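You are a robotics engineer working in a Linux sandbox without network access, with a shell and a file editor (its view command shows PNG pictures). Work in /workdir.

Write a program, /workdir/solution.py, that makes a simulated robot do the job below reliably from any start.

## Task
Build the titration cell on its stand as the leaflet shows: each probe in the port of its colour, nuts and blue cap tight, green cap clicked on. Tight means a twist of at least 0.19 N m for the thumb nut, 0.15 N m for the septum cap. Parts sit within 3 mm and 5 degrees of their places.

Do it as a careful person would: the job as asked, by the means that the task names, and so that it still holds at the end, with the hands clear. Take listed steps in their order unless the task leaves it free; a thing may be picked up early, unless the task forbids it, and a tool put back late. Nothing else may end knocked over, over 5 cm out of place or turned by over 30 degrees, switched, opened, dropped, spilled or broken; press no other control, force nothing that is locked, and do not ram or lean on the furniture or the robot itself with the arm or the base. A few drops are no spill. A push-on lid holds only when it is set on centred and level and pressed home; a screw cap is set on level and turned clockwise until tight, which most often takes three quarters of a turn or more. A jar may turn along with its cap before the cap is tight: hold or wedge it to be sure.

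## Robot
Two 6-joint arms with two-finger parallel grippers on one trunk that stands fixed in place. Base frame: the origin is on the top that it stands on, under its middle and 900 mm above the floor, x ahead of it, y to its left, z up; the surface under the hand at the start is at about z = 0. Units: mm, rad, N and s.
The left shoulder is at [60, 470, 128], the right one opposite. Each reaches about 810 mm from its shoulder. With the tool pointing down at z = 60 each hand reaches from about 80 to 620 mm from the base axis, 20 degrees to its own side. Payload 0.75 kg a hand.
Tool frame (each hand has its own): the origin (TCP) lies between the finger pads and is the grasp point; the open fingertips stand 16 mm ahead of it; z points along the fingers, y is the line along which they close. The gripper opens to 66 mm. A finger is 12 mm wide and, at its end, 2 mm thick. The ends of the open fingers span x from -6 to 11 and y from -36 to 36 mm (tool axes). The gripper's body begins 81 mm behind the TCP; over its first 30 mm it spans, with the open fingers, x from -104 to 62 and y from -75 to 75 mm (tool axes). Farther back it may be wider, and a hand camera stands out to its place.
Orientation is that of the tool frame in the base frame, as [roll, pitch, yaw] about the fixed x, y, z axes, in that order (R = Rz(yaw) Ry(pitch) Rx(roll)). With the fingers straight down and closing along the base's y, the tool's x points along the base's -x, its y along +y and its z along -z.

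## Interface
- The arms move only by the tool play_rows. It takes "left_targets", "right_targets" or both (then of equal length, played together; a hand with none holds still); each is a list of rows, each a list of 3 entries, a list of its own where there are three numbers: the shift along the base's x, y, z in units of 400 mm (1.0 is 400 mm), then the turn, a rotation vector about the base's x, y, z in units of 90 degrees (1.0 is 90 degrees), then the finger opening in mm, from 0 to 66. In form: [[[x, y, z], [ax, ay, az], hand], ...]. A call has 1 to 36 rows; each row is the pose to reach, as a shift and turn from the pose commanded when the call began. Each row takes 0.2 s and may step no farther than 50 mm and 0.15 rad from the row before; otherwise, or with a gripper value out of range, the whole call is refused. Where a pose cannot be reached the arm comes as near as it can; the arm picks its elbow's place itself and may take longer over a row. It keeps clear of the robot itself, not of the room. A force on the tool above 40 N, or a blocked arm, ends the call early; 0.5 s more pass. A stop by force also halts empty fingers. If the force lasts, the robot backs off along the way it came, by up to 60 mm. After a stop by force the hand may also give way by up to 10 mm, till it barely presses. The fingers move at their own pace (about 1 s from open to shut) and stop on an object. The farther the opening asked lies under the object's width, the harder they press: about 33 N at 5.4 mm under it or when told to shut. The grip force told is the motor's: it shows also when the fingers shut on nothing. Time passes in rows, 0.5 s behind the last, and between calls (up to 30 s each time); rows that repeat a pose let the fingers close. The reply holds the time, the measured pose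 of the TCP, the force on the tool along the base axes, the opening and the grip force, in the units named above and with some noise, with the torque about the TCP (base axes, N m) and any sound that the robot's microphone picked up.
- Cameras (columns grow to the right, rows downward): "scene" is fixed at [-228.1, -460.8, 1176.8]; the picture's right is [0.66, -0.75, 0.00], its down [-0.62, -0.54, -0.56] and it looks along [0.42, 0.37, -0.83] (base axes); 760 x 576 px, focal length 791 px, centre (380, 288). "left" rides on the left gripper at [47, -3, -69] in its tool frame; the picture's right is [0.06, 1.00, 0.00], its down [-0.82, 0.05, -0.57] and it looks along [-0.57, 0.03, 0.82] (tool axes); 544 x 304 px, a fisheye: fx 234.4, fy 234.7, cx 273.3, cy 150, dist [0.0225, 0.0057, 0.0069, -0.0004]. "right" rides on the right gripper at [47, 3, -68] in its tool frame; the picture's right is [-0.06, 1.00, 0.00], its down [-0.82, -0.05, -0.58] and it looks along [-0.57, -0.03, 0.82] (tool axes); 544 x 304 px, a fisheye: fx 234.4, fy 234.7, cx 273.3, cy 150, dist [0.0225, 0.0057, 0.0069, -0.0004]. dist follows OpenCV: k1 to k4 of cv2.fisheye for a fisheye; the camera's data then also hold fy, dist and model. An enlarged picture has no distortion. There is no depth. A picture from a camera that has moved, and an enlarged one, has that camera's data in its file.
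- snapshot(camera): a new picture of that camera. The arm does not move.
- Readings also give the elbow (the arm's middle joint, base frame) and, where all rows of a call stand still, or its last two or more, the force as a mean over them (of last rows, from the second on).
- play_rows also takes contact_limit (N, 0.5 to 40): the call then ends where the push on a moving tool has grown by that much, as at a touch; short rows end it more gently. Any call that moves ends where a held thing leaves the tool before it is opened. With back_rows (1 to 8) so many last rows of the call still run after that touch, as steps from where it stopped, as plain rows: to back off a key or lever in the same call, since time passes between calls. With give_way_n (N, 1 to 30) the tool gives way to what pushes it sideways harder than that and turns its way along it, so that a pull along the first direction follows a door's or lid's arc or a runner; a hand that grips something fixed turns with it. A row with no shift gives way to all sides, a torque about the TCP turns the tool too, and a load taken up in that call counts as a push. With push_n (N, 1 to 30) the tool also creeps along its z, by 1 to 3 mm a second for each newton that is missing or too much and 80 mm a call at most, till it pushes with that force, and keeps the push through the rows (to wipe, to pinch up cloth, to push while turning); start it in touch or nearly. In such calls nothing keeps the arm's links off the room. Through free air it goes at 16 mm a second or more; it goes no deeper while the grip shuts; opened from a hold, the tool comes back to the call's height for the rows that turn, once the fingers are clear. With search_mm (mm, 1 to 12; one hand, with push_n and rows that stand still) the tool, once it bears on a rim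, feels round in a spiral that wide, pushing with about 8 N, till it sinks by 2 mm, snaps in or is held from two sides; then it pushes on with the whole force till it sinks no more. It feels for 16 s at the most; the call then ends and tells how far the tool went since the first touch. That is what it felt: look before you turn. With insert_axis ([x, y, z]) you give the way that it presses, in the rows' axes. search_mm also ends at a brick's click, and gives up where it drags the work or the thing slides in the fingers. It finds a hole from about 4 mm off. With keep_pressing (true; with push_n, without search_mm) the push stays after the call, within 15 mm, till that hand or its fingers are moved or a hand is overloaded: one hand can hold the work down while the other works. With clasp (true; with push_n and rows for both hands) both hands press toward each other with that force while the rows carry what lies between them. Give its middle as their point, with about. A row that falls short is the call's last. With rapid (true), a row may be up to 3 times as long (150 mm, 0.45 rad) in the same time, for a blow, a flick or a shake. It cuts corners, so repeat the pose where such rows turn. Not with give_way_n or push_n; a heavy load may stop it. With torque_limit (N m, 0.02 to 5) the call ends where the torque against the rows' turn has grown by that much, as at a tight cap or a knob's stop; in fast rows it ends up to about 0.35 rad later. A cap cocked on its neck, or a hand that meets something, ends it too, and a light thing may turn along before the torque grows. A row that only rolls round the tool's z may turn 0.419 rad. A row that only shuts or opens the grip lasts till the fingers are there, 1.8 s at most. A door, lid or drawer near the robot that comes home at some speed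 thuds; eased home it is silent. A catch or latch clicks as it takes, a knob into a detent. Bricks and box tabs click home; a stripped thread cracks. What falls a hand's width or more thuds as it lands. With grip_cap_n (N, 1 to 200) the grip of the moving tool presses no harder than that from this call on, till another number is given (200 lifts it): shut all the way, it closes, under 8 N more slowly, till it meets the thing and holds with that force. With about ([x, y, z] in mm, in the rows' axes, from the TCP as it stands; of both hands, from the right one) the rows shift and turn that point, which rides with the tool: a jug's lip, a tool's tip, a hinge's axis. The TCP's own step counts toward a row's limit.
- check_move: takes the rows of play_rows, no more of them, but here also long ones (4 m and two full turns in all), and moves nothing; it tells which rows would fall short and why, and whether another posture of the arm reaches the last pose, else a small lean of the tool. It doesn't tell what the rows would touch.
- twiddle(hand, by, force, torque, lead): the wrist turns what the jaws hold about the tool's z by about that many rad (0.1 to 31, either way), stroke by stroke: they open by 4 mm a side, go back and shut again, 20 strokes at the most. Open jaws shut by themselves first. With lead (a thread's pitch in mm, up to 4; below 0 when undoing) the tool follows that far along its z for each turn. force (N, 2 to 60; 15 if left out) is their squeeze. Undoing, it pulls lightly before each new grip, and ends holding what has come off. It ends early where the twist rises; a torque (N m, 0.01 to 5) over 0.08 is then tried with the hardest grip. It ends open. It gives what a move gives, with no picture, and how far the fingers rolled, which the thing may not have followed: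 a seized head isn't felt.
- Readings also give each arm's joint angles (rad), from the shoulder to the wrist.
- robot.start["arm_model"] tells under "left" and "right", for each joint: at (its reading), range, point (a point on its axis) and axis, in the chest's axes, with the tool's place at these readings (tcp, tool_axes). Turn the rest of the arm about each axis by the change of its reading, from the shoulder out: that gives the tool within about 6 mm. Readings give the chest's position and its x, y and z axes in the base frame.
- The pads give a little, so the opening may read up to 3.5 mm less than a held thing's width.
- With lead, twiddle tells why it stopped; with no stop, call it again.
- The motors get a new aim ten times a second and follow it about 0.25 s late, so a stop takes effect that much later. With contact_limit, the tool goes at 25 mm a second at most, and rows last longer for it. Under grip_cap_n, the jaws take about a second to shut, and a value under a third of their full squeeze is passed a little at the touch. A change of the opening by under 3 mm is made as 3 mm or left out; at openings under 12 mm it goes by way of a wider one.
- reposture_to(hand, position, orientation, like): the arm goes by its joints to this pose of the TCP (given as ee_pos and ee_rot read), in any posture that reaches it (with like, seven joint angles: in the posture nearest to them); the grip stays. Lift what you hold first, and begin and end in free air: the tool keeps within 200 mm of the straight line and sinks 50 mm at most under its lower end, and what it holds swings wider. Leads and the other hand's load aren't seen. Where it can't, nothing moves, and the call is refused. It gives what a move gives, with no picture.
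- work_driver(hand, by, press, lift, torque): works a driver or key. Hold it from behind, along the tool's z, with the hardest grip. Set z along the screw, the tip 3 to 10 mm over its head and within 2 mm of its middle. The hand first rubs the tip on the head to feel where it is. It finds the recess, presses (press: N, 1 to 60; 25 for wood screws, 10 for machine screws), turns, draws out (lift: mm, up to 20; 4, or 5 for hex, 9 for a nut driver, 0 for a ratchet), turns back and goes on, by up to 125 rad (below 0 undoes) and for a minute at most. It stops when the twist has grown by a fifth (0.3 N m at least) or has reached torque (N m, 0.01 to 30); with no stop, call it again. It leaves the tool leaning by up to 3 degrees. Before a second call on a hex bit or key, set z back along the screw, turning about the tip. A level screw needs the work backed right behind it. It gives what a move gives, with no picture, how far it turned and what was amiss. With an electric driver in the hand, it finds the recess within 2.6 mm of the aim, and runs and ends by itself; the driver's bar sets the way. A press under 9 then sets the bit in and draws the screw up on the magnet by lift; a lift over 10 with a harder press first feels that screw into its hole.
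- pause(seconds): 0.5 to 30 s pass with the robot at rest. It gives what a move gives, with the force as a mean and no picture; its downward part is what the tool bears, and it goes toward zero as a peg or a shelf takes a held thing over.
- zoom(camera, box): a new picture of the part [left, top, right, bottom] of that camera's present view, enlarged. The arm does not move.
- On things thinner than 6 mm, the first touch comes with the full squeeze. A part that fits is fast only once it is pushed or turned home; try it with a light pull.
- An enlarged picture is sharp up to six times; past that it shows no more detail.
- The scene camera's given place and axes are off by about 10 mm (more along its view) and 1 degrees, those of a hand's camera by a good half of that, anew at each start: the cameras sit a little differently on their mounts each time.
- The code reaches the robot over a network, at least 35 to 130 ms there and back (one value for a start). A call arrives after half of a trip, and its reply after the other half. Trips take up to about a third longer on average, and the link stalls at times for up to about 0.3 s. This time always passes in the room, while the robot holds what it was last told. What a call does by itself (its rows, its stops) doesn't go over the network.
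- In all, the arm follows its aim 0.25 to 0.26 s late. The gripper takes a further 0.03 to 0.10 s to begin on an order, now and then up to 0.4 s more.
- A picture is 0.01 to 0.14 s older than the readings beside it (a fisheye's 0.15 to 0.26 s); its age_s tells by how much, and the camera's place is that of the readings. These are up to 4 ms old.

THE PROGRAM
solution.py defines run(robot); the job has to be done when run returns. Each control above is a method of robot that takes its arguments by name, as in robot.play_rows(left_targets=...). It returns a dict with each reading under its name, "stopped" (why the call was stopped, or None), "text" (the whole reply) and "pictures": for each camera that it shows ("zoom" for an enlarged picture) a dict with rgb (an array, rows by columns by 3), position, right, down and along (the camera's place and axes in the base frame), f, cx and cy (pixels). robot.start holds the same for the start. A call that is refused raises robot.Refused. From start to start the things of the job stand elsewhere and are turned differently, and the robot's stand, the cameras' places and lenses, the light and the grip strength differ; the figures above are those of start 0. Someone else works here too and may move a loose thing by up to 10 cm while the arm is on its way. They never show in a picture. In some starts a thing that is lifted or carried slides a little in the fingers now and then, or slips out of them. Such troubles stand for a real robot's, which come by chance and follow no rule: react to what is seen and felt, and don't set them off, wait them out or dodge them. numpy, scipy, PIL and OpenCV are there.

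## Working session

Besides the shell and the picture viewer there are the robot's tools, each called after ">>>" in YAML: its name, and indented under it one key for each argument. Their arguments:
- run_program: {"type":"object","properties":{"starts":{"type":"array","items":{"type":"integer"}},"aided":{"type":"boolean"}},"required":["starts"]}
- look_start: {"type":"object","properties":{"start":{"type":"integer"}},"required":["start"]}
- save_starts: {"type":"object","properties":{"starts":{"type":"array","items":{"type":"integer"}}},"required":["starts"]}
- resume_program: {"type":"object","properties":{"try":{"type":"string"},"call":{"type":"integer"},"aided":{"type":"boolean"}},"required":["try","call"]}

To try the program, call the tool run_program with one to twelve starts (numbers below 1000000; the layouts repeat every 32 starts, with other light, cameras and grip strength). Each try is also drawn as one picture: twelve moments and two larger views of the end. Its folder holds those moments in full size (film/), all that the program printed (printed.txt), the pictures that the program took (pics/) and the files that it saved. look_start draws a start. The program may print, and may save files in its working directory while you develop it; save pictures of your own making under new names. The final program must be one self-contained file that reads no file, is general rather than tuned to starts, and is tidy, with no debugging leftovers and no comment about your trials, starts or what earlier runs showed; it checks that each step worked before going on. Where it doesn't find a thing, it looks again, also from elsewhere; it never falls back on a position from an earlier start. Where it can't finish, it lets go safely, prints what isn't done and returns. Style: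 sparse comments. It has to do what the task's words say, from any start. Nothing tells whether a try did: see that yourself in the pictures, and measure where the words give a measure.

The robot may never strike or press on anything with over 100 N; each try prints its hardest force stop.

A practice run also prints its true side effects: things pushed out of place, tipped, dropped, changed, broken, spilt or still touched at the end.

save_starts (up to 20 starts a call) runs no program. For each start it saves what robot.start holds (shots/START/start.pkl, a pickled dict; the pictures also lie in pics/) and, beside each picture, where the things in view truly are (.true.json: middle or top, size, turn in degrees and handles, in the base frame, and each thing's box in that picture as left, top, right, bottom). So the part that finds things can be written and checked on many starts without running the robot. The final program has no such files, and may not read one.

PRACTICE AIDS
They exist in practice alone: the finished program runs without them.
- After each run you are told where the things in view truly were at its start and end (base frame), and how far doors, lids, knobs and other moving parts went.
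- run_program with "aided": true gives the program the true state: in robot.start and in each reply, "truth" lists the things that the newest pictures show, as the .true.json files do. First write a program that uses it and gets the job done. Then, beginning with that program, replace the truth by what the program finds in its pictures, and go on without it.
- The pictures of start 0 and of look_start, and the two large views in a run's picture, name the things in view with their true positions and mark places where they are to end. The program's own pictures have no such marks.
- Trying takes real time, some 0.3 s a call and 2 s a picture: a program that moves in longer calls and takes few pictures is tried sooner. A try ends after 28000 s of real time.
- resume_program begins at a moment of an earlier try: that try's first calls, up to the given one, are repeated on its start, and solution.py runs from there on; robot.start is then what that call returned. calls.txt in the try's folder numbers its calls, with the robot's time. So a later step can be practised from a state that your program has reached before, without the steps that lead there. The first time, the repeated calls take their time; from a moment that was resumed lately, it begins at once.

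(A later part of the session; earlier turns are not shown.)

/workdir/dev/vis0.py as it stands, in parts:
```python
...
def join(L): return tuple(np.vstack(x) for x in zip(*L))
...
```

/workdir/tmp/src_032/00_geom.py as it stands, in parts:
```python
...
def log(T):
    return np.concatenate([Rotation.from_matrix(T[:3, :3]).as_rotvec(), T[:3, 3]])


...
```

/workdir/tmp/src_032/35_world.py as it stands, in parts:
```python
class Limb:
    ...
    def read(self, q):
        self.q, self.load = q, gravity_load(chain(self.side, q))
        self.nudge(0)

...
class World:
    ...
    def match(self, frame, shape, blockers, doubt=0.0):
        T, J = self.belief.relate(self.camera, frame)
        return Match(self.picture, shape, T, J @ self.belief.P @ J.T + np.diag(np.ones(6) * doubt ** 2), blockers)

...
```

```bash
cd /workdir && cat src/15_parts.py src/35_world.py
```

```text
# ---------------------------------------------------------------- the parts

DECK, HEAD_HEIGHT, ROD_TOP, PLATE, RACK_TOP = 36.0, 125.0, 153.0, 14.4, 74.5
RODS = [polar(66, a * DEG)[:2] for a in (90, 210, 330)]
PORTS = {name: polar(30, a * DEG)[:2] for name, a in
         (("electrode", 45), ("drying tube", 135), ("dosing tip", 225), ("drain tube", 315))}
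SLOTS = {"drain tube": (-75, 80, 8), "drying tube": (-25, 80, 61),
         "dosing tip": (25, 80, 8), "electrode": (75, 80, 8)}


def stand_shape():
    solids = [block((-80, 80), (-85, 85), (0, DECK), BEIGE, 3.8),
              lathe([(46.2, DECK), (46.2, DECK + 6)], SLATE, bore=39.2, lip=(0, 2))]
    solids += [lathe([(3, DECK), (3, ROD_TOP - 2), (1.8, ROD_TOP)], STEEL, at) for at in RODS]
    return Shape(solids, turn=2 * np.pi)


def head_shape():
    plan = np.array([carry(rot(a * DEG * EZ), [x, y, 0])[:2] for a in (0, 120, 240)
                     for x, y in ((3.2, 77.6), (-3.2, 77.6), (8.6, 74.4), (-8.6, 74.4), (0, -53))])
    plate = Solid([(x, y, z) for x, y in plan for z in (0, PLATE)], GREY)
    marks = []
    for at, colour, inner in zip(PORTS.values(), (BLUE, GREEN, YELLOW, RED), (7.5, 8.5, 6, 6)):
        marks += [rim(inner + 4, PLATE, colour, at), rim(inner, PLATE, colour, at, (-1, 0))]
    return Shape([plate, drum(10.5, PLATE - 1, 32, .8)], marks, 2 * np.pi)


def rack_shape():
    legs = [block((x - 3.8, x + 3.8), (60.3, 99.7), (3, 60), GREY) for x in (-101, 101)]
    return Shape([block((-125, 125), (-110, 110), (0, 3), GREY),
                  block((-104.8, 104.8), (60.3, 99.7), (59, RACK_TOP), GREY, 1), *legs], turn=2 * np.pi)


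def glass_shape(colour):
    return Shape([lathe([(29.2, 19), (47.2, 40), (47.2, 81.3)], colour),
                  lathe([(29.2, 0), (29.2, 19)], colour)])


def bars(length, width, zs, colour, bevel):
    return [block((-length, length), (-width, width), zs, colour, bevel, rot(EZ * yaw)) for yaw in (0, np.pi / 2)]


def tube_probe(colour):
    return Shape([lathe([(7.05, 66), (7.05, 108.5), (5.55, 110)], colour), drum(2, 0, 66, .5)])


def drying_tube_shape():
    solids = [lathe([(12.1, 16.2), (12.1, 26.7)], GREEN), lathe([(12.1, 26.7), (12.1, 67)], ORANGE),
              drum(12, 66.8, 71, .1), drum(8.7, 71, 80, .5), drum(6.5, 0, 16, .5)]
    return Shape(solids, [rim(12.1, z, colour, out=(0, 1), faces=((1, 0), (-1, 0)))
                          for z, colour in ((26.7, GREEN), (66.9, ORANGE))])


SHAPES = {
    "stand": stand_shape(),
    "rack": rack_shape(),
    "head": head_shape(),
    "seal ring": Shape([drum(50, 7, 12, .6, ORANGE, bore=39), drum(42.6, 0, 7, .6, ORANGE, bore=39)]),
    "centring ring": Shape([drum(38.8, 0, 16, 1, BLACK, bore=30.65, lip=(1.45, 1.45))]),
    "glass": glass_shape(GLASS),
    "blue cap": Shape([drum(15.65, 0, 21.2, 1, BLUE)], [rim(5.4, 21.2, BLACK)]),
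    "green cap": Shape([lathe([(12, 0), (12.4, .5), (12.4, 13.3), (10.6, 15.1)], GREEN),
                        drum(3, 15, 19, .8, GREEN)]),
    "septum": Shape([drum(9.7, 6.1, 14, .7, RED), drum(6.1, 0, 6.1, 1.1, RED)]),
    "nut": Shape([drum(13.2, 6, 17, .85, BLACK), drum(7, 0, 6, .3)], [rim(3.3, 17, BLACK)]),
    "cross": Shape(bars(18.3, 4.3, (9.5, 11.5), WHITE, .9) + bars(19, 5, (0, 9), None, 1), turn=np.pi / 2),
    "drain tube": tube_probe(RED),
    "dosing tip": tube_probe(YELLOW),
    "electrode": Shape([lathe([(8, 66), (8, 107), (6.9, 108.1)], BLUE), drum(4.8, 108, 118, .8),
                        drum(5, 0, 66, .5)]),
    "drying tube": drying_tube_shape(),
}
# What a hand's camera sees of the cross on the table, of the cross in the glass, and of the glass.
CROSS_NEAR = Shape(bars(19, 5, (0, 12), WHITE, 2.8))
CROSS_TOP = Shape(bars(17.6, 3.6, (10.5, 11), WHITE, .2), trim=lambda p: abs(p[:, :2]).max(1) > 4.4)
GLASS_RIM = Shape([drum(5, 0, 1, .1)], [rim(47.2, 81.3, GLASS * 1.5)])


class Limb:
    """An arm's true pose: its readings, the offsets and sag of its joints, and what these leave over."""
    DOUBT = np.r_[np.array([1.3, 1.3, 1.3, 2, 2, 2]) * DEG, 0, .002, .004, .01, .01, 0]
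    SLOP = spread(.25, .25, 1.2, 1.2)

    def __init__(self, belief, side):
        self.side, self.errors, self.width = side, np.zeros(12), 66.0
        belief.enrol(self, 12)
        belief.blend(self.index, np.zeros((12, Belief.SIZE)), self.DOUBT)
        self.read(np.zeros(6))
        self.tool = Frame(belief, self, sigma=self.SLOP)
        self.mount = Frame(belief, self.tool)
        self.last_look = None

    def read(self, q):
        self.q, self.load = q, gravity_load(chain(self.side, q))
        self.nudge(0)

    def nudge(self, change):
        self.errors = self.errors + change
        self.angles = self.q + self.errors[:6] + self.errors[6:] * self.load
        self.frames = chain(self.side, self.angles)
        self.T = self.frames[-1]

    def jacobian(self):
        J, twists = GROUND.jacobian(), joint_twists(self.frames)
        J[:, self.index] = np.hstack([twists, twists * self.load])
        return J

    def as_read(self, angles):
        return angles - self.errors[:6] - self.errors[6:] * gravity_load(chain(self.side, angles))

    def allows(self, angles, spare=SPARE):
        if angles is None:
            return False
        q = (angles - self.errors[:6]) * (SIDES[self.side], 1, 1, 1, 1, 1)
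        return (q > LOWEST + spare).all() and (q < HIGHEST - spare).all()

    def age(self):
        """What a picture told of the leftover error fades as the arm moves away."""
        if self.last_look is not None:
            moved = pose_miss(self.last_look, self.T)
            keep = np.exp(-(norm(moved[3:]) + 200 * norm(moved[:3]) + 1) / 600)
            self.tool.local = exp(log(self.tool.local) * keep)
            self.tool.loosen(self.SLOP * np.sqrt(1 - keep ** 2), keep)
        self.last_look = self.T

    def bodies(self):
        return [(UPPER_ARM, self.frames[1]), (FOREARM, self.frames[2]), (HAND, self.tool.T)]


class Thing(Frame):
    def __init__(self, belief, kind):
        super().__init__(belief)
        self.kind, self.shape = kind, SHAPES[kind]
        self.known, self.snapped, self.credit = False, False, 0
        self.origin, self.haunts = None, {}

    @property
    def fitted(self):
        return isinstance(self.parent, Thing) and self.parent.kind != "rack"

    @property
    def held(self):
        return self.parent is not GROUND and not isinstance(self.parent, Thing)

    @property
    def middle(self):
        return carry(self.T, self.shape.middle)

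    @property
    def base(self):
        """The lowest of the things that carry it."""
        return self.parent.base if isinstance(self.parent, Thing) else self

    def unsettle(self):
        """Allows for its having been nudged."""
        lift = .02 if self.kind in ("stand", "rack") else 1
        self.loosen(spread(4 * lift, 5 * (self.shape.turn > 0), 5, 2.5 * lift))


LEAFLET_LEAN = 30 * DEG
LEAFLET = Shape([Solid([(x, y, z) for x in (-213, 213)
                        for y, z in ((-4, 0), (150, 267), (157, 265), (195, 0))])])
# How dark the leaflet is printed, in squares of 17 mm.
LEAFLET_PRINT = np.array([list(row) for row in (
    "244544444443311111111110 233444344443322111221111 211243124422244113431232 "
    "111212343224413334314511 135423675225423555324521 256523444335424656424521 "
    "333323234423334455433321 322242114521254224642211 237411231212322253213411 "
    "136411452125732397225511 135311452356654676424521 322231221344455556522311 "
    "321251011521112234542111 113111015940011126874101 115210015851001017984000 "
    "013211025651000017774000 114431112321111123333111 ").split()], np.float32)
TABLE = np.array([(x, y, 0.0) for x in range(60, 900, 160) for y in range(-640, 641, 160)])

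# Round stand-ins by which the large things are found before their turn is known.
BLOBS = {kind: Shape([drum(radius, 0, height, .1, colour)]) for kind, radius, height, colour in
         (("stand", 92, 30, BEIGE), ("rack", 130, 4, GREY), ("head", 60, 14, GREY))}
BLOBS["glass"] = glass_shape(GREEN * 7)
LOADED_RACK = Shape(SHAPES["rack"].solids, [SHAPES[kind].edges + np.outer(np.eye(6)[0], slot)
                                            for kind, slot in SLOTS.items()], 2 * np.pi)
# How much of its outline a thing has to show to be found.
NEEDED = dict.fromkeys(SHAPES, .72) | {"stand": .55, "rack": .62, "head": .65, "glass": .48}
COVERS = {"centring ring": "glass", "glass": "seal ring", "cross": "seal ring", "septum": "blue cap"}


class World:
    """Where everything is, as far as the pictures have shown."""

    def __init__(self):
        self.belief = Belief()
        self.limbs = {side: Limb(self.belief, side) for side in SIDES}
        self.scene, self.camera = Frame(self.belief), Frame(self.belief)
        self.things = [Thing(self.belief, kind) for kind in SHAPES for _ in range(3 if kind == "nut" else 1)]
        self.leaflet, self.leaflet_score = None, .45
        self.balance, self.picture, self.source = {}, None, None

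    def __getitem__(self, kind):
        return next(thing for thing in self.things if thing.kind == kind)

    def group(self, thing):
        return [other for other in self.things if other is thing or other.rides_on(thing)]

    def declare(self, thing, known):
        for member in self.group(thing):
            member.known, member.credit = known, 1

    def marker(self, thing):
        """What a thing is best known by: the stand hides under its head."""
        return self["head"] if self["head"].fitted and thing is self["stand"] else thing

    def fixtures(self):
        out = [(MAST, np.eye(4))] + [(FOOT, pose(shoulder(side) * (1, 1, 0))) for side in SIDES]
        return out + ([] if self.leaflet is None else [(LEAFLET, self.leaflet)])

    def take_in(self, source, data):
        """Makes a picture the present one."""
        first = source not in self.balance
        if first:
            self.balance[source] = balance_of(data["rgb"])
        self.picture, self.source = Picture(data, self.balance[source]), source
        stated = self.picture.stated
        if source == "scene":
            if first:
                self.scene.reset(GROUND, stated, np.r_[np.full(3, .7 * DEG), 8, 8, 13])
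            self.camera.reset(self.scene, np.eye(4), np.r_[np.full(3, 1e-4), .1, .1, .5])
            return
        limb = self.limbs[source]
        if first:
            limb.stated_mount = inv(chain(source, limb.q)[-1]) @ stated
            limb.mount.reset(limb.tool, limb.stated_mount, np.r_[np.full(3, .4 * DEG), 4.5, 4, 7.5])
        limb.read(follow(source, limb.q, stated @ inv(limb.stated_mount)))
        limb.age()
        self.camera.reset(limb.mount, np.eye(4), np.r_[np.full(3, 3e-4), .05, .05, .05])

    def blockers(self, thing):
        out = [(shape, T, 8) for shape, T in self.fixtures()]
        for side, limb in self.limbs.items():
            own = side == self.source
            out += [(shape, T, 8) for shape, T in limb.bodies()[:1 if own else 3]]
            out.append((finger_shapes(round(limb.width)), limb.tool.T, .5 if own else 3))
        out += [(other.shape, other.T, -.5 if other.parent is thing or thing.parent is other else 1)
                for other in self.things if other.known and other is not thing
                and (thing.kind, other.kind) != ("cross", "glass")]
        back = inv(self.camera.T)
        return [(shape, back @ T, grow) for shape, T, grow in out]

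    def match(self, frame, shape, blockers, doubt=0.0):
        T, J = self.belief.relate(self.camera, frame)
        return Match(self.picture, shape, T, J @ self.belief.P @ J.T + np.diag(np.ones(6) * doubt ** 2), blockers)

    def accept(self, frame, match):
        T, J = self.belief.relate(self.camera, frame)
        offset = log(inv(T) @ match.guess)
        floor = .08 + .25 * T[2, 3] / match.picture.f
        blur = np.linalg.inv(np.eye(6) + match.info * spread(.15, .1, floor, floor) ** 2)
        pull = (match.info + match.prior) @ match.twist + match.info @ offset
        self.belief.correct(J, blur @ match.info, blur @ pull)

    def see_fingers(self):
        limb = self.limbs[self.source]
        match = self.match(limb.tool, fingertips(limb.width), [])
        if match.score > .78 and match.surprise < 30:
            self.accept(limb.tool, match)
        return match

    def track(self, thing):
        """Looks for a known thing where it is believed to be; a loose one that is missing there loses credit."""
        match = self.match(thing, self.looks(thing), self.blockers(thing))
        vague = np.sqrt(np.diag(match.spread)[3:].sum()) > 15
        needed = NEEDED[thing.kind] - (.08 if vague else .17)
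        if thing.kind == "glass":
            needed = .62 if thing.held else NEEDED["glass"]
        match.seen = match.score > needed and match.surprise < 30 and match.shown > (.4 if vague else .15)
        match.missed = not match.seen and match.shown > .4
        if match.seen:
            self.accept(thing, match)
            thing.credit = np.clip(thing.credit + 1, 0, 3)
        elif match.shown > .7 and match.score < needed - .1 and thing.parent is GROUND and len(self.group(thing)) == 1:
            thing.credit -= 1
        return match

    def track_all(self):
        """Tracks the things that show most clearly first."""
        known = [thing for thing in self.things if thing.known and self.looks(thing)]
        return {thing: self.track(thing) for thing in sorted(
            known, key=lambda t: (t.kind in ("stand", "glass", "cross"), -t.shape.radius))}

    def looks(self, thing):
        """The shape by which a thing is tracked in the present picture, or None where it shows too poorly."""
        near, cover = self.source != "scene", COVERS.get(thing.kind)
        if cover and thing.fitted and self[cover].fitted:
            return None
        if thing.kind == "glass" and near:
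            return GLASS_RIM
        if thing.kind == "cross" and near:
            return CROSS_TOP if thing.fitted else CROSS_NEAR if thing.parent is GROUND else None
        if thing.kind not in ("glass", "cross") or thing.parent is GROUND:
            return thing.shape

    def ground_at(self, thing, place):
        """Height at which a thing rests at a place, and the doubt of its pose there."""
        rack, size = self["rack"], thing.shape.width / 2
        if rack.known and thing is not rack:
            outside = (abs(carry(inv(rack.T), place)[:2]) - (125, 110)).max()
            if outside < -size - 10:
                return 4.0, spread(.3, 0, 0, .3)
            if outside < size + 10:
                return 2.0, spread(min(8, 110 / size), 0, 0, 2)
        return 0.0, spread(.15, 0, 0, .2)

    def scan(self, shape, cells, reach, step):
        """Poses on the table, within reach of the cells, at which the picture looks most like the shape."""
        picture, back, found = self.picture, inv(self.camera.T), []
        side = np.arange(-reach, reach + step / 2, step)
        shifts = np.stack(np.meshgrid(side, side, [0]), -1).reshape(-1, 3)
        for cell in cells:
            middle = cell + EZ * shape.middle[2]
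            slides = picture.pixel(carry(back, middle + shifts))
            if not picture.inside(slides).any() or carry(back, middle)[2] < 60:
                continue
            slides = (slides - picture.pixel(carry(back, middle))).astype(np.float32)
            for yaw in np.arange(0, shape.turn + 1e-3, 2 * step / shape.radius):
                T = back @ pose(cell, EZ * yaw)
                points, normals, colours = shape.outline(inv(T)[:3, 3], 24 + int(shape.radius / 4))
                uv, normals, scale = picture.project(T, points, normals)
                uv = uv.astype(np.float32)[:, None] + slides
                score = picture.support(uv, normals, colours, max(1, .6 * step * np.median(scale)))
                score = score.mean(0).reshape(len(side), -1)
                peaks = np.flatnonzero((score == cv2.dilate(score, np.ones((7, 7)))) & (score > .2))
                found += [(score.flat[i], cell + shifts[i], yaw) for i in peaks]
        return [entry[1:] for entry in sorted(found, key=lambda entry: -entry[0])[:200]]

    def is_free(self, thing, place):
        """Whether the thing could stand there without being inside another."""
        height = 1.5 if thing.shape.width > 70 else 8
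        points = place + np.vstack([circle(.3 * thing.shape.width, height, n=6), height * EZ])
        others = [(t.shape, t.T) for t in self.things if t.known and t is not thing] + self.fixtures()
        return not any(norm(carry(T, shape.middle) - place) < shape.radius + thing.shape.radius
                       and shape.distance(carry(inv(T), points)).min() < 0 for shape, T in others)

    def discover(self, thing, cells=TABLE):
        """Searches the present picture for a thing whose place is not known."""
        marker = self.marker(thing)
        offset = inv(thing.T) @ marker.T
        shape = LOADED_RACK if thing.kind == "rack" else marker.shape
        blockers, back = self.blockers(thing), inv(self.camera.T)
        step, reach = np.clip(shape.radius / 6, 2.8, 7.5), 80
        probes = shape.surface(8)[thin(len(shape.surface(8)), 30)]

        def best(found, count):
            return list(islice(((place, yaw) for place, yaw in found if self.is_free(marker, place) and in_view(
                self.picture, back @ pose(place, EZ * yaw), probes, blockers).mean() > .4), count))

        blob = BLOBS.get(marker.kind)
        found = self.scan(blob or shape, cells + EZ * offset[2, 3], reach, blob.radius / 5 if blob else step)
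        if blob and shape.turn:
            found = self.scan(shape, [place for place, _ in best(found, 3)], blob.radius / 2.5, step)
        matches = []
        for place, yaw in best(found, 6):
            height, doubt = self.ground_at(thing, place)
            T = pose(place + EZ * height, EZ * yaw)
            ray = inv(back @ T)[:3, 3] * .02
            wide = np.diag((doubt + spread(1, 5 * (shape.turn > 0), step * .7, 1)) ** 2)
            wide[3:, 3:] += np.outer(ray, ray)
            match = Match(self.picture, shape, back @ T, wide, blockers)
            matches.append((match.score * min(1, .5 + match.shown), match, T, doubt))
        score, match, T, doubt = max(matches, key=lambda entry: entry[0], default=(0,) * 4)
        if score < NEEDED[marker.kind]:
            return False
        thing.reset(GROUND, T @ inv(offset), doubt + spread(0, 15 * (shape.turn > 0), 80, 0))
        self.accept(marker, match)
        if thing.kind == "rack":
            for kind, slot in SLOTS.items():
                if self[kind].parent is GROUND:
                    self[kind].reset(thing, pose(slot), spread(1, 0, 1, .3))
                    self[kind].haunts[thing] = pose(slot)
        self.declare(thing, True)
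        return True

    def discover_all(self):
        for thing in self.things:
            if thing.parent is GROUND and thing.kind not in SLOTS and not (thing.known and thing.credit >= 0):
                self.discover(thing)

    def recover(self, thing):
        """Searches the present picture for a lost thing in the seats where it has been or was to go."""
        last = thing.T
        for parent, local in thing.haunts.items():
            thing.reset(parent, local, spread(2, 8 * (thing.shape.turn > 0), 1.5, 3))
            match = self.match(thing, self.looks(thing) or thing.shape, self.blockers(thing))
            if match.score > NEEDED[thing.kind] - .08 and match.shown > .3 and match.surprise < 30:
                self.accept(thing, match)
                self.declare(thing, True)
                return True
            thing.reset(GROUND, last, 0.0)
        return False

    def find_leaflet(self):
        """Slides the leaflet's print over planes that lean as it does."""
        picture, back = self.picture, inv(self.camera.T)
        rows, columns = LEAFLET_PRINT.shape
        across, up = np.meshgrid(np.arange(-700, 700, 8.67), (rows - np.arange(rows)) * 17.46)
        for yaw, depth in product(np.radians([a + b for a in (-90, 90) for b in range(-24, 25, 3)]),
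                                  range(-900, 900, 8)):
            T = rot(EZ * yaw) @ pose(EY * depth)
            if not 150 < T[0, 3] < 900 or inv(back @ T)[:3, 3] @ (0, -np.cos(LEAFLET_LEAN), .5) < 100:
                continue
            points = np.stack([across, up * np.sin(LEAFLET_LEAN), up * np.cos(LEAFLET_LEAN)], -1)
            uv = picture.pixel(carry(back @ T, points))
            dark = -picture.sample(uv, int(np.clip(np.log2(12 * picture.f / norm((back @ T)[:3, 3])), 0, 4))).sum(-1)
            dark = np.maximum(dark - np.percentile(dark, 30), 0) ** .5
            for half in (0, 1):
                score = cv2.matchTemplate(dark[:, half::2].copy(), LEAFLET_PRINT ** .5, cv2.TM_CCOEFF_NORMED)[0]
                if score.max() > self.leaflet_score:
                    middle = across[0, half::2][score.argmax():][:columns].mean()
                    self.leaflet, self.leaflet_score = T @ pose(EX * middle), score.max()
```

```bash
cd /workdir && cat mont.py && ls runs/032_start15/ov | sed -n 60,100p | tr '\n' ' ' && python mont.py tmp/m.png 2 640 runs/032_start15/ov/{185,186,188,191,199,200}.jpg
```

```text
import sys, cv2, numpy as np
def mont(files,out,cols=2,scale=1.0,label=True):
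    ims=[cv2.imread(f) if isinstance(f,str) else f for f in files]
    if scale!=1: ims=[cv2.resize(i,None,fx=scale,fy=scale,interpolation=cv2.INTER_AREA if scale<1 else cv2.INTER_CUBIC) for i in ims]
    h=max(i.shape[0] for i in ims); w=max(i.shape[1] for i in ims)
    rows=(len(ims)+cols-1)//cols
    M=np.zeros((rows*h,cols*w,3),np.uint8)
    for k,i in enumerate(ims):
        i=i.copy()
        if label and isinstance(files[k],str): cv2.putText(i,files[k].split('/')[-1][:-4],(3,12),0,0.45,(0,255,255),1)
        M[k//cols*h:k//cols*h+i.shape[0],k%cols*w:k%cols*w+i.shape[1]]=i
    cv2.imwrite(out,M)
if __name__=='__main__':
    mont(sys.argv[4:],sys.argv[1],int(sys.argv[2]),float(sys.argv[3]))
161.jpg 163.jpg 165.jpg 166.jpg 174.jpg 175.jpg 177.jpg 179.jpg 183.jpg 185.jpg 186.jpg 188.jpg 190.jpg 191.jpg 199.jpg 200.jpg 202.jpg 204.jpg 210.jpg 212.jpg 221.jpg 223.jpg 229.jpg 231.jpg 233.jpg 239.jpg 241.jpg 248.jpg 250.jpg 256.jpg 258.jpg 266.jpg 268.jpg 274.jpg Traceback (most recent call last):
  File "/workdir/mont.py", line 14, in <module>
    mont(sys.argv[4:],sys.argv[1],int(sys.argv[2]),float(sys.argv[3]))
    ~~~~^^^^^^^^^^^^^^^^^^^^^^^^^^^^^^^^^^^^^^^^^^^^^^^^^^^^^^^^^^^^^^
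  File "/workdir/mont.py", line 4, in mont
    if scale!=1: ims=[cv2.resize(i,None,fx=scale,fy=scale,interpolation=cv2.INTER_AREA if scale<1 else cv2.INTER_CUBIC) for i in ims]
                      ~~~~~~~~~~^^^^^^^^^^^^^^^^^^^^^^^^^^^^^^^^^^^^^^^^^^^^^^^^^^^^^^^^^^^^^^^^^^^^^^^^^^^^^^^^^^^^^^^
cv2.error: OpenCV(4.12.0) /io/opencv/modules/core/src/alloc.cpp:73: error: (-4:Insufficient memory) Failed to allocate 363646156800 bytes in function 'OutOfMemoryError'
```

```bash
cd /workdir && python mont.py tmp/m.png 2 1 runs/032_start15/ov/{185,186,188,191,199,200}.jpg
```

```text
(no output)
```

View /workdir/tmp/m.png

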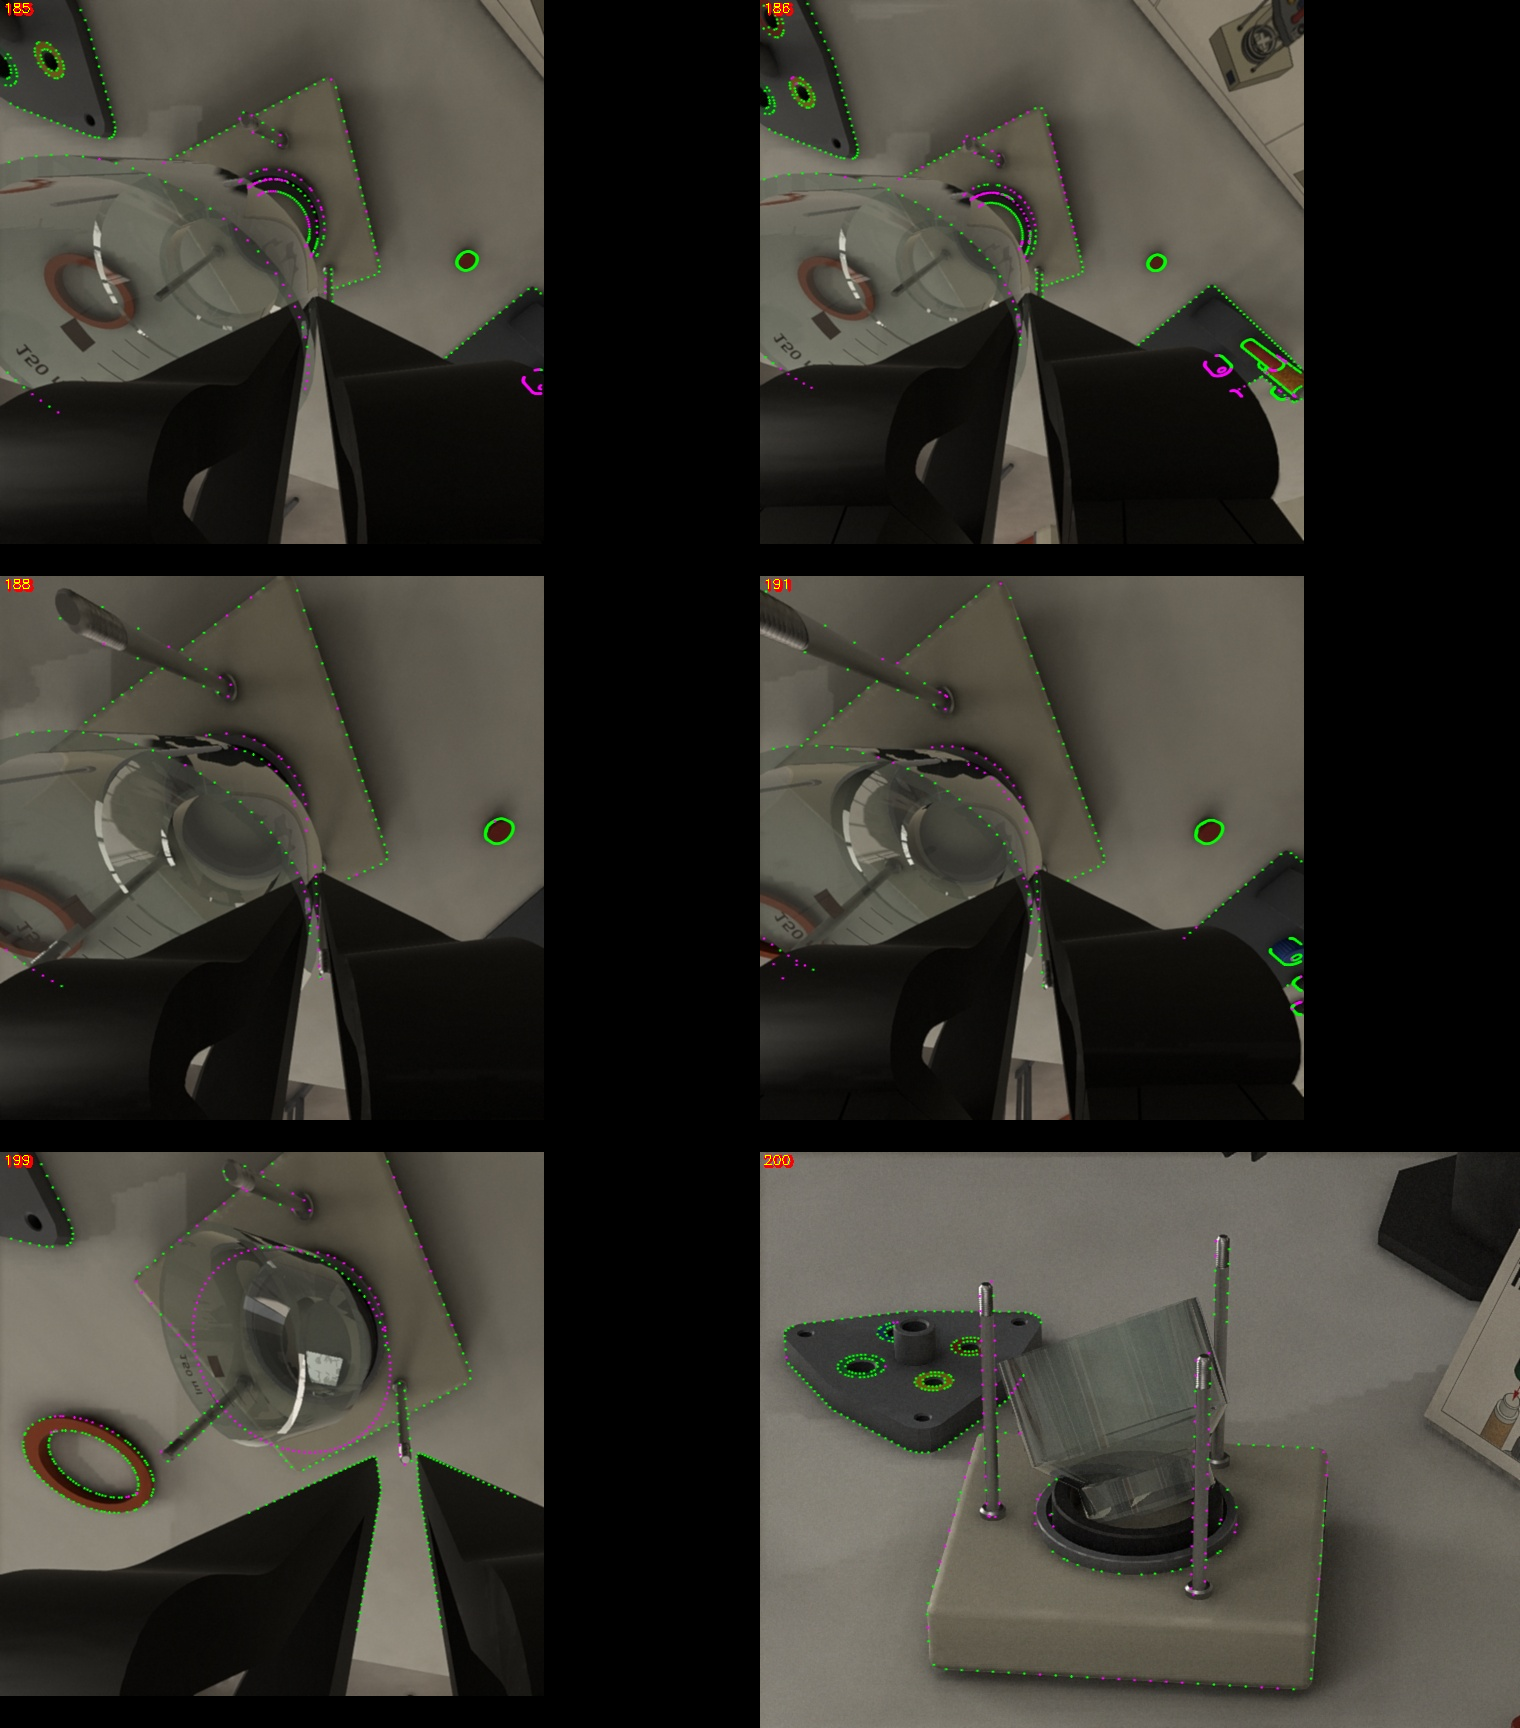

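```bash
cd /workdir && cat > dev/gl.py <<'EOF'
import sys,re,glob,os
for d in sorted(glob.glob('/workdir/runs/0[23]*_start*')):
    if not os.path.exists(d+'/log.txt'): continue
    L=open(d+'/log.txt').read().split('\n'); out=[]
    for i,l in enumerate(L):
        m=re.match(r'\s*(\d+)\s+glass true \[(.*?)\] tilt(\d+) z.* est-true \[(.*?)\] inhand \[(.*?)\]',l)
        if m:
            p=L[i-1]; s=re.search(r'glas(\d+)/(\d+)(!\(\d+\))?',p)
            src=p.split('#')[1].split()[0]
            if src=='s': continue
            e=[float(x) for x in m[4].split()]; h=[float(x) for x in m[5].split()]
            out.append('%s:%s t%s h(%.0f,%.0f|%.0f,%.0f,%.0f)'%(m[1],s[0][4:] if s else '-',m[3],h[0],h[1],h[3],h[4],h[5]))
        elif re.match(r'\s*\d+ seated',l) and out and not out[-1].startswith('S'): out.append('S'+l.split()[-1])
    if out: print(d.split('/')[-1],' '.join(out))
EOF
python dev/gl.py | cut -c1-330
```

```text
022_start14 74:- t1 h(-0,-0|0,-1,0) 76:- t1 h(-0,-0|0,-1,0) 79:- t1 h(-0,-0|0,-1,0) S-0.84
022_start19 88:- t0 h(0,-0|-0,-0,1) 90:- t0 h(0,-0|-0,-0,1) 93:- t1 h(0,-0|-0,-0,1) S-0.09
022_start8 108:- t0 h(-0,0|-0,-0,0) 110:- t0 h(-0,0|-0,-0,0) 113:- t0 h(-0,0|-0,-0,0) S-0.65
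025_start15 70:82/7 t1 h(0,-1|-0,-1,3) 72:85/1 t1 h(-0,-1|-0,-2,2) 75:87/0 t0 h(-0,-1|-0,-2,2) S0.27 173:80/4 t1 h(0,0|-1,-0,-1) 175:82/0 t0 h(0,0|-1,-0,-1) 178:78/0 t0 h(0,0|-1,-0,-1) S-1.16
025_start19 92:77/11 t1 h(-0,-1|3,2,-0) 94:70/1 t1 h(-0,-1|3,2,-0) 97:70/0 t1 h(-0,-1|3,2,-0) S-0.46
025_start3 83:24/1!(36) t5 h(-0,-0|0,-0,1) 85:45/4!(42) t6 h(-0,-0|0,-0,1) 86:37/1!(40) t6 h(-0,-0|0,-0,1) 87:45/1!(40) t6 h(-0,-0|0,-0,1) 90:53/2!(40) t6 h(-0,-0|0,-0,1) 91:58/1!(41) t6 h(-0,-0|0,-0,1) 92:28/6!(45) t6 h(-0,-0|0,-0,1) S-0.76 170:83/2 t1 h(1,-1|0,1,-2) 172:51/5!(67) t0 h(1,-1|0,1,-2) 173:41/3!(51) t0 h(1,-1|0,1,-
025_start4 93:55/1!(43) t1 h(-0,0|-0,0,-0) 94:54/1!(45) t1 h(-0,0|-0,0,-0) 95:52/2!(45) t1 h(-0,0|-0,0,-0) 97:55/1!(45) t0 h(-0,0|-0,0,-0) 98:54/0!(45) t0 h(-0,0|-0,0,-0) 99:52/0!(45) t0 h(-0,0|-0,0,-0) 102:55/0!(46) t0 h(-0,0|-0,0,-0) 103:54/0!(45) t0 h(-0,0|-0,0,-0) 104:47/0!(45) t0 h(-0,0|-0,0,-0) S0.16 168:68/0 t1 h(1,-0|-1,
032_start0 73:72/1 t1 h(-0,-2|-1,-0,-0) 75:59/0!(43) t3 h(-0,-2|-1,0,-0) 76:65/5 t3 h(3,2|-5,6,-3) 79:58/0!(52) t4 h(3,2|-5,6,-3) 80:60/3!(46) t4 h(3,2|-5,6,-3) 81:65/3 t4 h(8,5|-10,13,-7) S4.62
032_start14 83:77/3 t1 h(0,-1|1,-0,0) 85:72/0 t0 h(0,-1|1,-0,0) 88:72/0 t0 h(-0,-1|1,-1,0) S-0.48
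032_start15 76:46/1!(44) t0 h(-0,0|-2,-1,-0) 77:53/2!(47) t0 h(-0,0|-2,-1,-0) 78:70/3 t0 h(2,6|-10,3,-3) 80:64/1 t6 h(2,6|-10,3,-3) 83:70/0 t6 h(2,5|-9,2,-3) S-0.17 185:51/2!(40) t0 h(0,-0|0,1,1) 186:66/5 t0 h(-4,-0|0,-8,-3) 188:72/1 t4 h(-4,-0|-0,-9,-3) 191:69/2 t4 h(-5,-0|-0,-10,-3) S8.60
032_start17 159:79/7 t1 h(1,-0|1,-2,2) 162:65/1 t1 h(1,-1|1,-2,2) S2.01 182:55/5!(41) t0 h(-0,-0|-0,1,0) 183:60/7!(40) t0 h(-0,-0|-0,1,0) 184:63/3 t0 h(4,-1|3,7,-5) 186:58/0!(43) t4 h(4,-1|3,7,-5) 187:57/3!(47) t4 h(4,-1|3,7,-5) 188:56/5!(43) t4 h(4,-1|3,7,-5) 191:39/4!(48) t4 h(4,-1|3,7,-5) 192:41/2!(44) t4 h(4,-1|3,7,-5) 193:4
032_start3 94:28/2!(66) t2 h(0,-0|1,0,-1) 95:50/2!(75) t2 h(0,-0|1,0,-1) 96:28/9!(55) t2 h(0,-0|1,0,-1) 98:24/5!(48) t2 h(0,-0|1,0,-1) 99:24/4!(51) t2 h(0,-0|1,0,-1) 100:28/4!(57) t2 h(0,-0|1,0,-1) 103:34/5!(61) t2 h(0,-0|1,0,-1) 104:45/4!(57) t2 h(0,-0|1,0,-1) 105:37/3!(50) t2 h(0,-0|1,0,-1) S1.27 185:61/3!(71) t1 h(-0,0|-0,-0,
032_start4 79:50/1!(42) t1 h(0,-0|-0,1,0) 80:57/1!(45) t1 h(0,-0|-0,1,0) 81:57/0!(45) t1 h(0,-0|-0,1,0) 83:53/1!(45) t0 h(0,-0|-0,1,0) 84:61/1!(46) t0 h(0,-0|-0,1,0) 85:53/1!(45) t0 h(0,-0|-0,1,0) 88:52/0!(45) t0 h(0,-0|-0,1,0) 89:53/0!(45) t0 h(0,-0|-0,1,0) 90:55/0!(45) t0 h(0,-0|-0,1,0) S0.46 157:46/4!(43) t1 h(-0,-0|1,0,0) 15
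```

```bash
cd /workdir && cat src/20_vision.py dev/rp.py; cat src/10_shapes.py | sed -n 60,150p
```

```text
# ---------------------------------------------------------------- pictures

def balance_of(rgb):
    """Gains that turn the table, the most common bright surface, grey."""
    pixels = cv2.blur(rgb, (5, 5))[::4, ::4].reshape(-1, 3).astype(float) + 1
    level = pixels.mean(1)
    pixels = pixels[(level > np.percentile(level, 55)) & (pixels.max(1) < 252)]
    return 1 / np.median(pixels / pixels.mean(1, keepdims=True), axis=0)


class Picture:
    def __init__(self, data, balance):
        axes = np.array([data["right"], data["down"], data["along"]]).T
        self.stated = pose(data["position"], Rotation.from_matrix(axes).as_rotvec())
        self.f = data["f"]
        self.centre = np.array([data["cx"], data["cy"]]) - .5
        self.size = np.array(data["rgb"].shape[1::-1])
        image = data["rgb"].astype(np.float32) * balance.astype(np.float32)
        self.levels = [cv2.GaussianBlur(image, (0, 0), .6)]
        for _ in range(4):
            self.levels.append(cv2.pyrDown(self.levels[-1]))

    def pixel(self, points):
        return points[..., :2] / np.maximum(points[..., 2:], 1) * self.f + self.centre

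    def inside(self, uv, border=3):
        return ((uv > border) & (uv < self.size - border)).all(-1)

    def sample(self, uv, level=0):
        grid = (uv.reshape(len(uv), -1, 2) / 2 ** level).astype(np.float32, copy=False)
        out = cv2.remap(self.levels[level], grid, None, cv2.INTER_LINEAR,
                        borderMode=cv2.BORDER_REPLICATE)
        return out.reshape(*uv.shape[:-1], 3)

    def project(self, T, points, normals):
        """Pixels, outward picture normals and pixels per mm of edge points."""
        points, normals = carry(T, points), (normals @ T[:3, :3].T)[:, :2]
        length = np.maximum(norm(normals, axis=1), 1e-6)
        return self.pixel(points), normals / length[:, None], self.f / np.maximum(points[:, 2], 1) / length

    def support(self, uv, normals, colours, gap):
        """How clearly (-1 to 1) each edge shows at each of its places uv[edge, place]."""
        level = int(np.clip(np.log2(gap), 0, 4))
        across = (normals[:, None] * gap).astype(np.float32)
        inner, outer = self.sample(uv - across, level), self.sample(uv + across, level)
        step = ((inner - outer) @ colours[:, :, None].astype(np.float32))[..., 0]
        return np.clip(step / (2 * (inner[..., 1] + outer[..., 1]) + 40), -1, 1)

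    def find_edges(self, uv, normals, colours, reach):
        """Offsets along the normals to the best edges, and their strengths."""
        offsets = np.arange(-reach - 2, reach + 2.1, .5)
        line = uv[:, None] + normals[:, None] * offsets[:, None]
        along = normals[:, None, ::-1] * (1, -1)
        profile = sum(self.sample(line + along * k) for k in (-1.2, 0, 1.2)) / 3
        step = ((profile[:, :-4] - profile[:, 4:]) @ colours[:, :, None])[..., 0]
        step /= 2 * profile.mean((1, 2))[:, None] + 20
        left, middle, right = step[:, :-2], step[:, 1:-1], step[:, 2:]
        offsets = offsets[3:-3]
        strength = np.where((middle >= left) & (middle > right), middle, 0).clip(0)
        best = np.arange(len(uv)), (np.sqrt(strength) * np.exp(-.7 * (offsets / reach) ** 2)).argmax(1)
        bend = np.minimum(left - 2 * middle + right, -1e-9)[best]
        return offsets[best[1]] + np.clip(.25 * (left - right)[best] / bend, -.5, .5), strength[best]


def in_view(picture, T, points, blockers):
    """Which points of a thing at T (camera frame) show in the picture."""
    points = carry(T, points)
    seen = picture.inside(picture.pixel(points)) & (points[:, 2] > 15)
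    length = dot(points, points)

    def passes(body, place, grow):
        middle = carry(place, body.middle)
        miss = points * np.clip(points @ middle / length, 0, 1)[:, None] - middle
        return seen & (dot(miss, miss) < (body.radius + grow) ** 2)

    for shape, place, grow in blockers:
        if seen.any() and passes(shape, place, grow).any():
            back = inv(place)
            for solid in shape.solids:
                near = passes(solid, place, grow)
                if near.any():
                    seen[near] = ~solid.hides(carry(back, points[near]), back[:3, 3], grow)
    return seen


class Match:
    """Fit of a shape to a picture, from a guess T (camera frame) with covariance spread."""

    def __init__(self, picture, shape, T, spread, blockers):
        self.picture, self.shape, self.guess, self.blockers = picture, shape, T, blockers
        self.spread = spread + np.diag([1e-10] * 3 + [1e-6] * 3)
        self.prior = np.linalg.inv(self.spread)
        self.twist, self.info = np.zeros(6), np.zeros((6, 6))
        self.score = self.shown = self.count = self.surprise = 0
        if not self.gather():
            return
        reach = self.shift()
        for k in range(6):
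            if k in (0, 3) and not self.gather():
                return
            self.refine(max(1.5, reach * .62 ** k))
        self.surprise = self.twist @ self.prior @ self.twist

    @property
    def T(self):
        return self.guess @ exp(self.twist)

    def gather(self):
        edges = self.shape.outline(inv(self.T)[:3, 3], 260)
        seen = in_view(self.picture, self.T, edges[0], self.blockers)
        self.points, self.normals, self.colours = (e[seen] for e in edges)
        self.count, self.shown = seen.sum(), seen.sum() / max(len(seen), 1)
        return self.count >= 12

    def lay_out(self):
        uv, normals, scale = self.picture.project(self.T, self.points, self.normals)
        return uv, normals, scale, np.c_[cross(self.points, self.normals), self.normals] * scale[:, None]

    def shift(self):
        """Slides the outline over the picture, in several sizes or turns if these are in doubt.
        Returns how far its edges may still be off."""
        uv, normals, _, J = self.lay_out()
        slide = np.linalg.solve(normals.T @ normals + np.eye(2) * .01, normals.T @ J)
        root = np.linalg.cholesky(self.spread)
        _, doubts, modes = np.linalg.svd((J - normals @ slide) @ root / np.sqrt(len(J)), full_matrices=False)
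        count = min(int(doubts[0] / 1.5), 4)
        mode = root @ modes[0] * (count > 0)
        doubts[0] /= 2 * count + 1
        reach, spread = np.clip(2.5 * norm(doubts), 2.5, 9), self.spread - np.outer(mode, mode) * .9
        cover = slide @ spread @ slide.T + np.eye(2) * .5
        span = np.minimum(3.5 * np.sqrt(np.diag(cover)), 110)
        if span.max() < 5 and not count:
            return max(reach, span.max())
        gap = np.clip(span.max() / 14, 1.3, min(4, np.ptp(uv, axis=0).max() / 7 + 1.3))
        gap = max(gap, doubts[0]) if count else gap
        steps = [np.arange(-(s // gap), s // gap + 1) * gap for s in span]
        grid = np.stack(np.meshgrid(*steps), -1).reshape(-1, 2)
        i, weight, best = thin(len(uv), 70), np.linalg.inv(cover), -np.inf
        for k in np.arange(-count, count + 1) * 2.8 / (count + .5):
            uv, normals, _ = self.picture.project(self.guess @ exp(mode * k), self.points[i], self.normals[i])
            score = self.picture.support(uv[:, None] + grid, normals, self.colours[i], gap).mean(0)
            score -= .008 * (dot(grid @ weight, grid) + k * k)
            if score.max() > best:
                best, self.twist = score.max(), mode * k + spread @ slide.T @ weight @ grid[score.argmax()]
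        return max(reach, 1.5 * gap)

    def refine(self, reach):
        uv, normals, scale, J = self.lay_out()
        offset, strength = self.picture.find_edges(uv, normals, self.colours, reach)
        noise = np.hypot(max(.25, reach / 6), .1 * scale)
        trust = np.clip(strength, 0, 1) * (strength > .3) / noise ** 2 * min(1, 24 / len(uv))
        # A seventh unknown takes up that edges show a little outside or inside their places.
        J = np.c_[J, np.hypot(.2, .08 * scale)]
        prior = np.eye(7)
        prior[:6, :6] = self.prior
        step = np.zeros(7)
        for k in range(5):
            miss = offset - J @ step
            weight = trust / (1 + (miss / np.maximum(2 * noise, reach / (k + 1))) ** 2) ** 2
            H = J.T @ (J * weight[:, None])
            step = np.linalg.solve(H + prior, J.T @ (weight * offset) - prior[:, :6] @ self.twist)
        self.twist = self.twist + step[:6]
        self.info = H[:6, :6] - np.outer(H[6, :6], H[6, :6]) / (H[6, 6] + 1)
        self.miss = (offset - J @ step) / scale
        self.fits = np.clip(strength / .7, 0, 1) * (abs(offset - J @ step) < np.maximum(.8, .4 * scale))
        self.score = self.fits.mean()


"""Offline replay of a run folder with its own solution.py, from a checkpoint."""
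import pickle,json,glob,os,sys,cv2,numpy as np,tempfile,types
sys.path.insert(0,'/workdir')
from mont import mont
class End(BaseException): pass
def files(run):
    folder='/workdir/runs/'+run; calls=pickle.load(open(folder+'/calls.pkl','rb'))
    fs=sorted([f for f in glob.glob(folder+'/pics/*.png') if int(os.path.basename(f).split('_')[0])>0],key=lambda f:int(os.path.basename(f).split('_')[0]))
    idx=[n for n,c in enumerate(calls,1) if c[0] in('zoom','snapshot')]
    assert len(fs)==len(idx),(len(fs),len(idx))
    return calls,dict(zip(idx,fs))
def picture(f):
    d=json.load(open(f[:-4]+'.json')); d['rgb']=cv2.imread(f)[...,::-1].copy(); return d
def replay(run,ck,hook,upto=10**9,patch=None):
    """hook(ns,job,n) is called before each call n+1, that is after call n has been digested."""
    folder='/workdir/runs/'+run; calls,pics=files(run); os.chdir(tempfile.mkdtemp())
    mod=types.ModuleType('solution'); sys.modules['solution']=mod; ns=mod.__dict__
    exec(compile(open(folder+'/solution.py').read(),'solution','exec'),ns); ns['_save']=lambda J:None
    if patch: patch(ns)
    D=ns['D']; D.n=ck; box={}
    class R:
        start={'truth':[]}; Refused=type('Refused',(Exception,),{})
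        def __getattr__(s,name):
            def f(**k):
                n=D.n; hook(ns,box['J'],n-1)
                if n>min(upto,len(calls)): raise End
                c=calls[n-1]; assert c[0]==name,(n,name,c[0]); rep=dict(c[2])
                if n in pics: rep['pictures']={'zoom' if name=='zoom' else k['camera']:picture(pics[n])}
                return rep
            return f
    box['J']=ns['load_job']('%s/ck_%03d.pkl'%(folder,ck),ns['Proxy'](R()))
    try: box['J'].work()
    except End: pass
    return ns,box['J']
    def lips(self, bevels):
        """The edges of the bore's bevels at its lower and upper end."""
        return [rim(self.bore + wider, z, self.colour, self.at, np.add(*faces), faces)
                for end, up, bevel in zip((self.low[2], self.high[2]), (-1, 1), bevels) if self.bore
                for wider, z, *faces in ((0, end - up * bevel, (-1, 0), (-1, up)),
                                         (bevel, end, (-1, up), (0, up)))]

    def hides(self, points, eye, grow, behind=False):
        """Which lines from the points to the eye pass through the body."""
        ray = eye - points
        depth = points @ self.planes[:, :3].T + self.planes[:, 3] - grow
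        rate = ray @ self.planes[:, :3].T
        t = -depth / np.where(abs(rate) < 1e-9, 1e-9, rate)
        enter = np.maximum(np.where(rate < 0, t, -9).max(1), np.where(behind, -9, 0))
        leave = np.minimum(np.where(rate >= 0, t, 9).min(1), 1)
        hit = enter < leave
        if self.bore:
            ends = [norm(points[:, :2] + ray[:, :2] * t[:, None] - self.at, axis=1)
                    for t in (enter, leave)]
            hit &= np.maximum(*ends) > self.bore - grow + (grow < 0) * .6
        return hit

    def distance(self, points):
        """How far the points lie outside the body (at least), below zero inside it."""
        out = (points @ self.planes[:, :3].T + self.planes[:, 3]).max(1)
        return np.maximum(out, self.bore - norm(points[:, :2] - self.at, axis=1)) if self.bore else out

    def surface(self, step):
        out = []
        for a, b, c in self.corners[self.hull.simplices]:
            n = int(max(norm(a - b), norm(b - c), norm(c - a)) / step * 1.5) + 1
            i, j = np.nonzero(np.add.outer(np.arange(n + 1), np.arange(n + 1)) <= n)
            out.append(a + np.outer(i / n, b - a) + np.outer(j / n, c - a))
        out = np.vstack([self.corners, *out])
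        if self.bore:
            out = out[norm(out[:, :2] - self.at, axis=1) > self.bore]
        return out[np.unique((out / step).round(), axis=0, return_index=True)[1]]


def lathe(profile, colour=None, at=(0, 0), **more):
    fine, rough = (np.vstack([circle(r, z, at, n) for r, z in profile])
                   for n in (48, 24 if profile[0][0] > 20 else 12))
    return Solid(fine, colour, rough, at=at, **more)


def drum(radius, z0, z1, bevel, colour=None, **more):
    return lathe([(radius - bevel, z0), (radius, z0 + bevel), (radius, z1 - bevel),
                  (radius - bevel, z1)], colour, **more)


def block(xs, ys, zs, colour=None, bevel=0.0, place=np.eye(4)):
    corners = np.array(list(product(xs, ys, zs)), float)
    inward = np.sign(corners.mean(0) - corners) * bevel
    return Solid(carry(place, np.vstack([corners + inward * (1 - e) for e in np.eye(3)])), colour)


class Shape:
    """Solids and painted edges. turn is the angle after which it looks alike (0: round)."""

    def __init__(self, solids, marks=(), turn=0.0, trim=None):
        self.solids, self.turn = solids, turn
        self.edges = np.concatenate([s.edges for s in solids] + list(marks))
        if trim:
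            self.edges = self.edges[trim(self.edges[:, 0])]
        self.corners = np.vstack([s.corners for s in solids])
        self.middle = (self.corners.min(0) + self.corners.max(0)) / 2
        self.radius = norm(self.corners - self.middle, axis=1).max()
        self.width, self.height = 2 * self.corners[:, 0].max(), self.corners[:, 2].max()

    @cache
    def surface(self, step):
        return np.vstack([solid.surface(step) for solid in self.solids])

    def distance(self, points):
        return np.min([solid.distance(points) for solid in self.solids], axis=0)

    def outline(self, eye, most):
        """Visible edge points, the normals of their planes of sight, their colour steps."""
        point, along, out, n1, n2, colour = self.edges.transpose(1, 0, 2)
        sight = unit(eye - point)
        keep = np.flatnonzero(dot(n1, sight) * dot(n2, sight) < 0)
        length = np.cumsum(norm(cross(along[keep], sight[keep]), axis=1))
        keep = keep[np.unique(np.searchsorted(length, np.linspace(0, length[-1:].sum(), most)[1:-1]))] \
            if len(keep) else keep
        for solid in self.solids:
            alike = (colour[keep] == solid.colour).all(1) & (dot(n1[keep], n2[keep]) > -.99)
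            keep = keep[~solid.hides(point[keep], eye, -.35, alike)]
        normal = unit(cross(along[keep], sight[keep]))
        return point[keep], normal * np.sign(dot(normal, out[keep]))[:, None], colour[keep]
```

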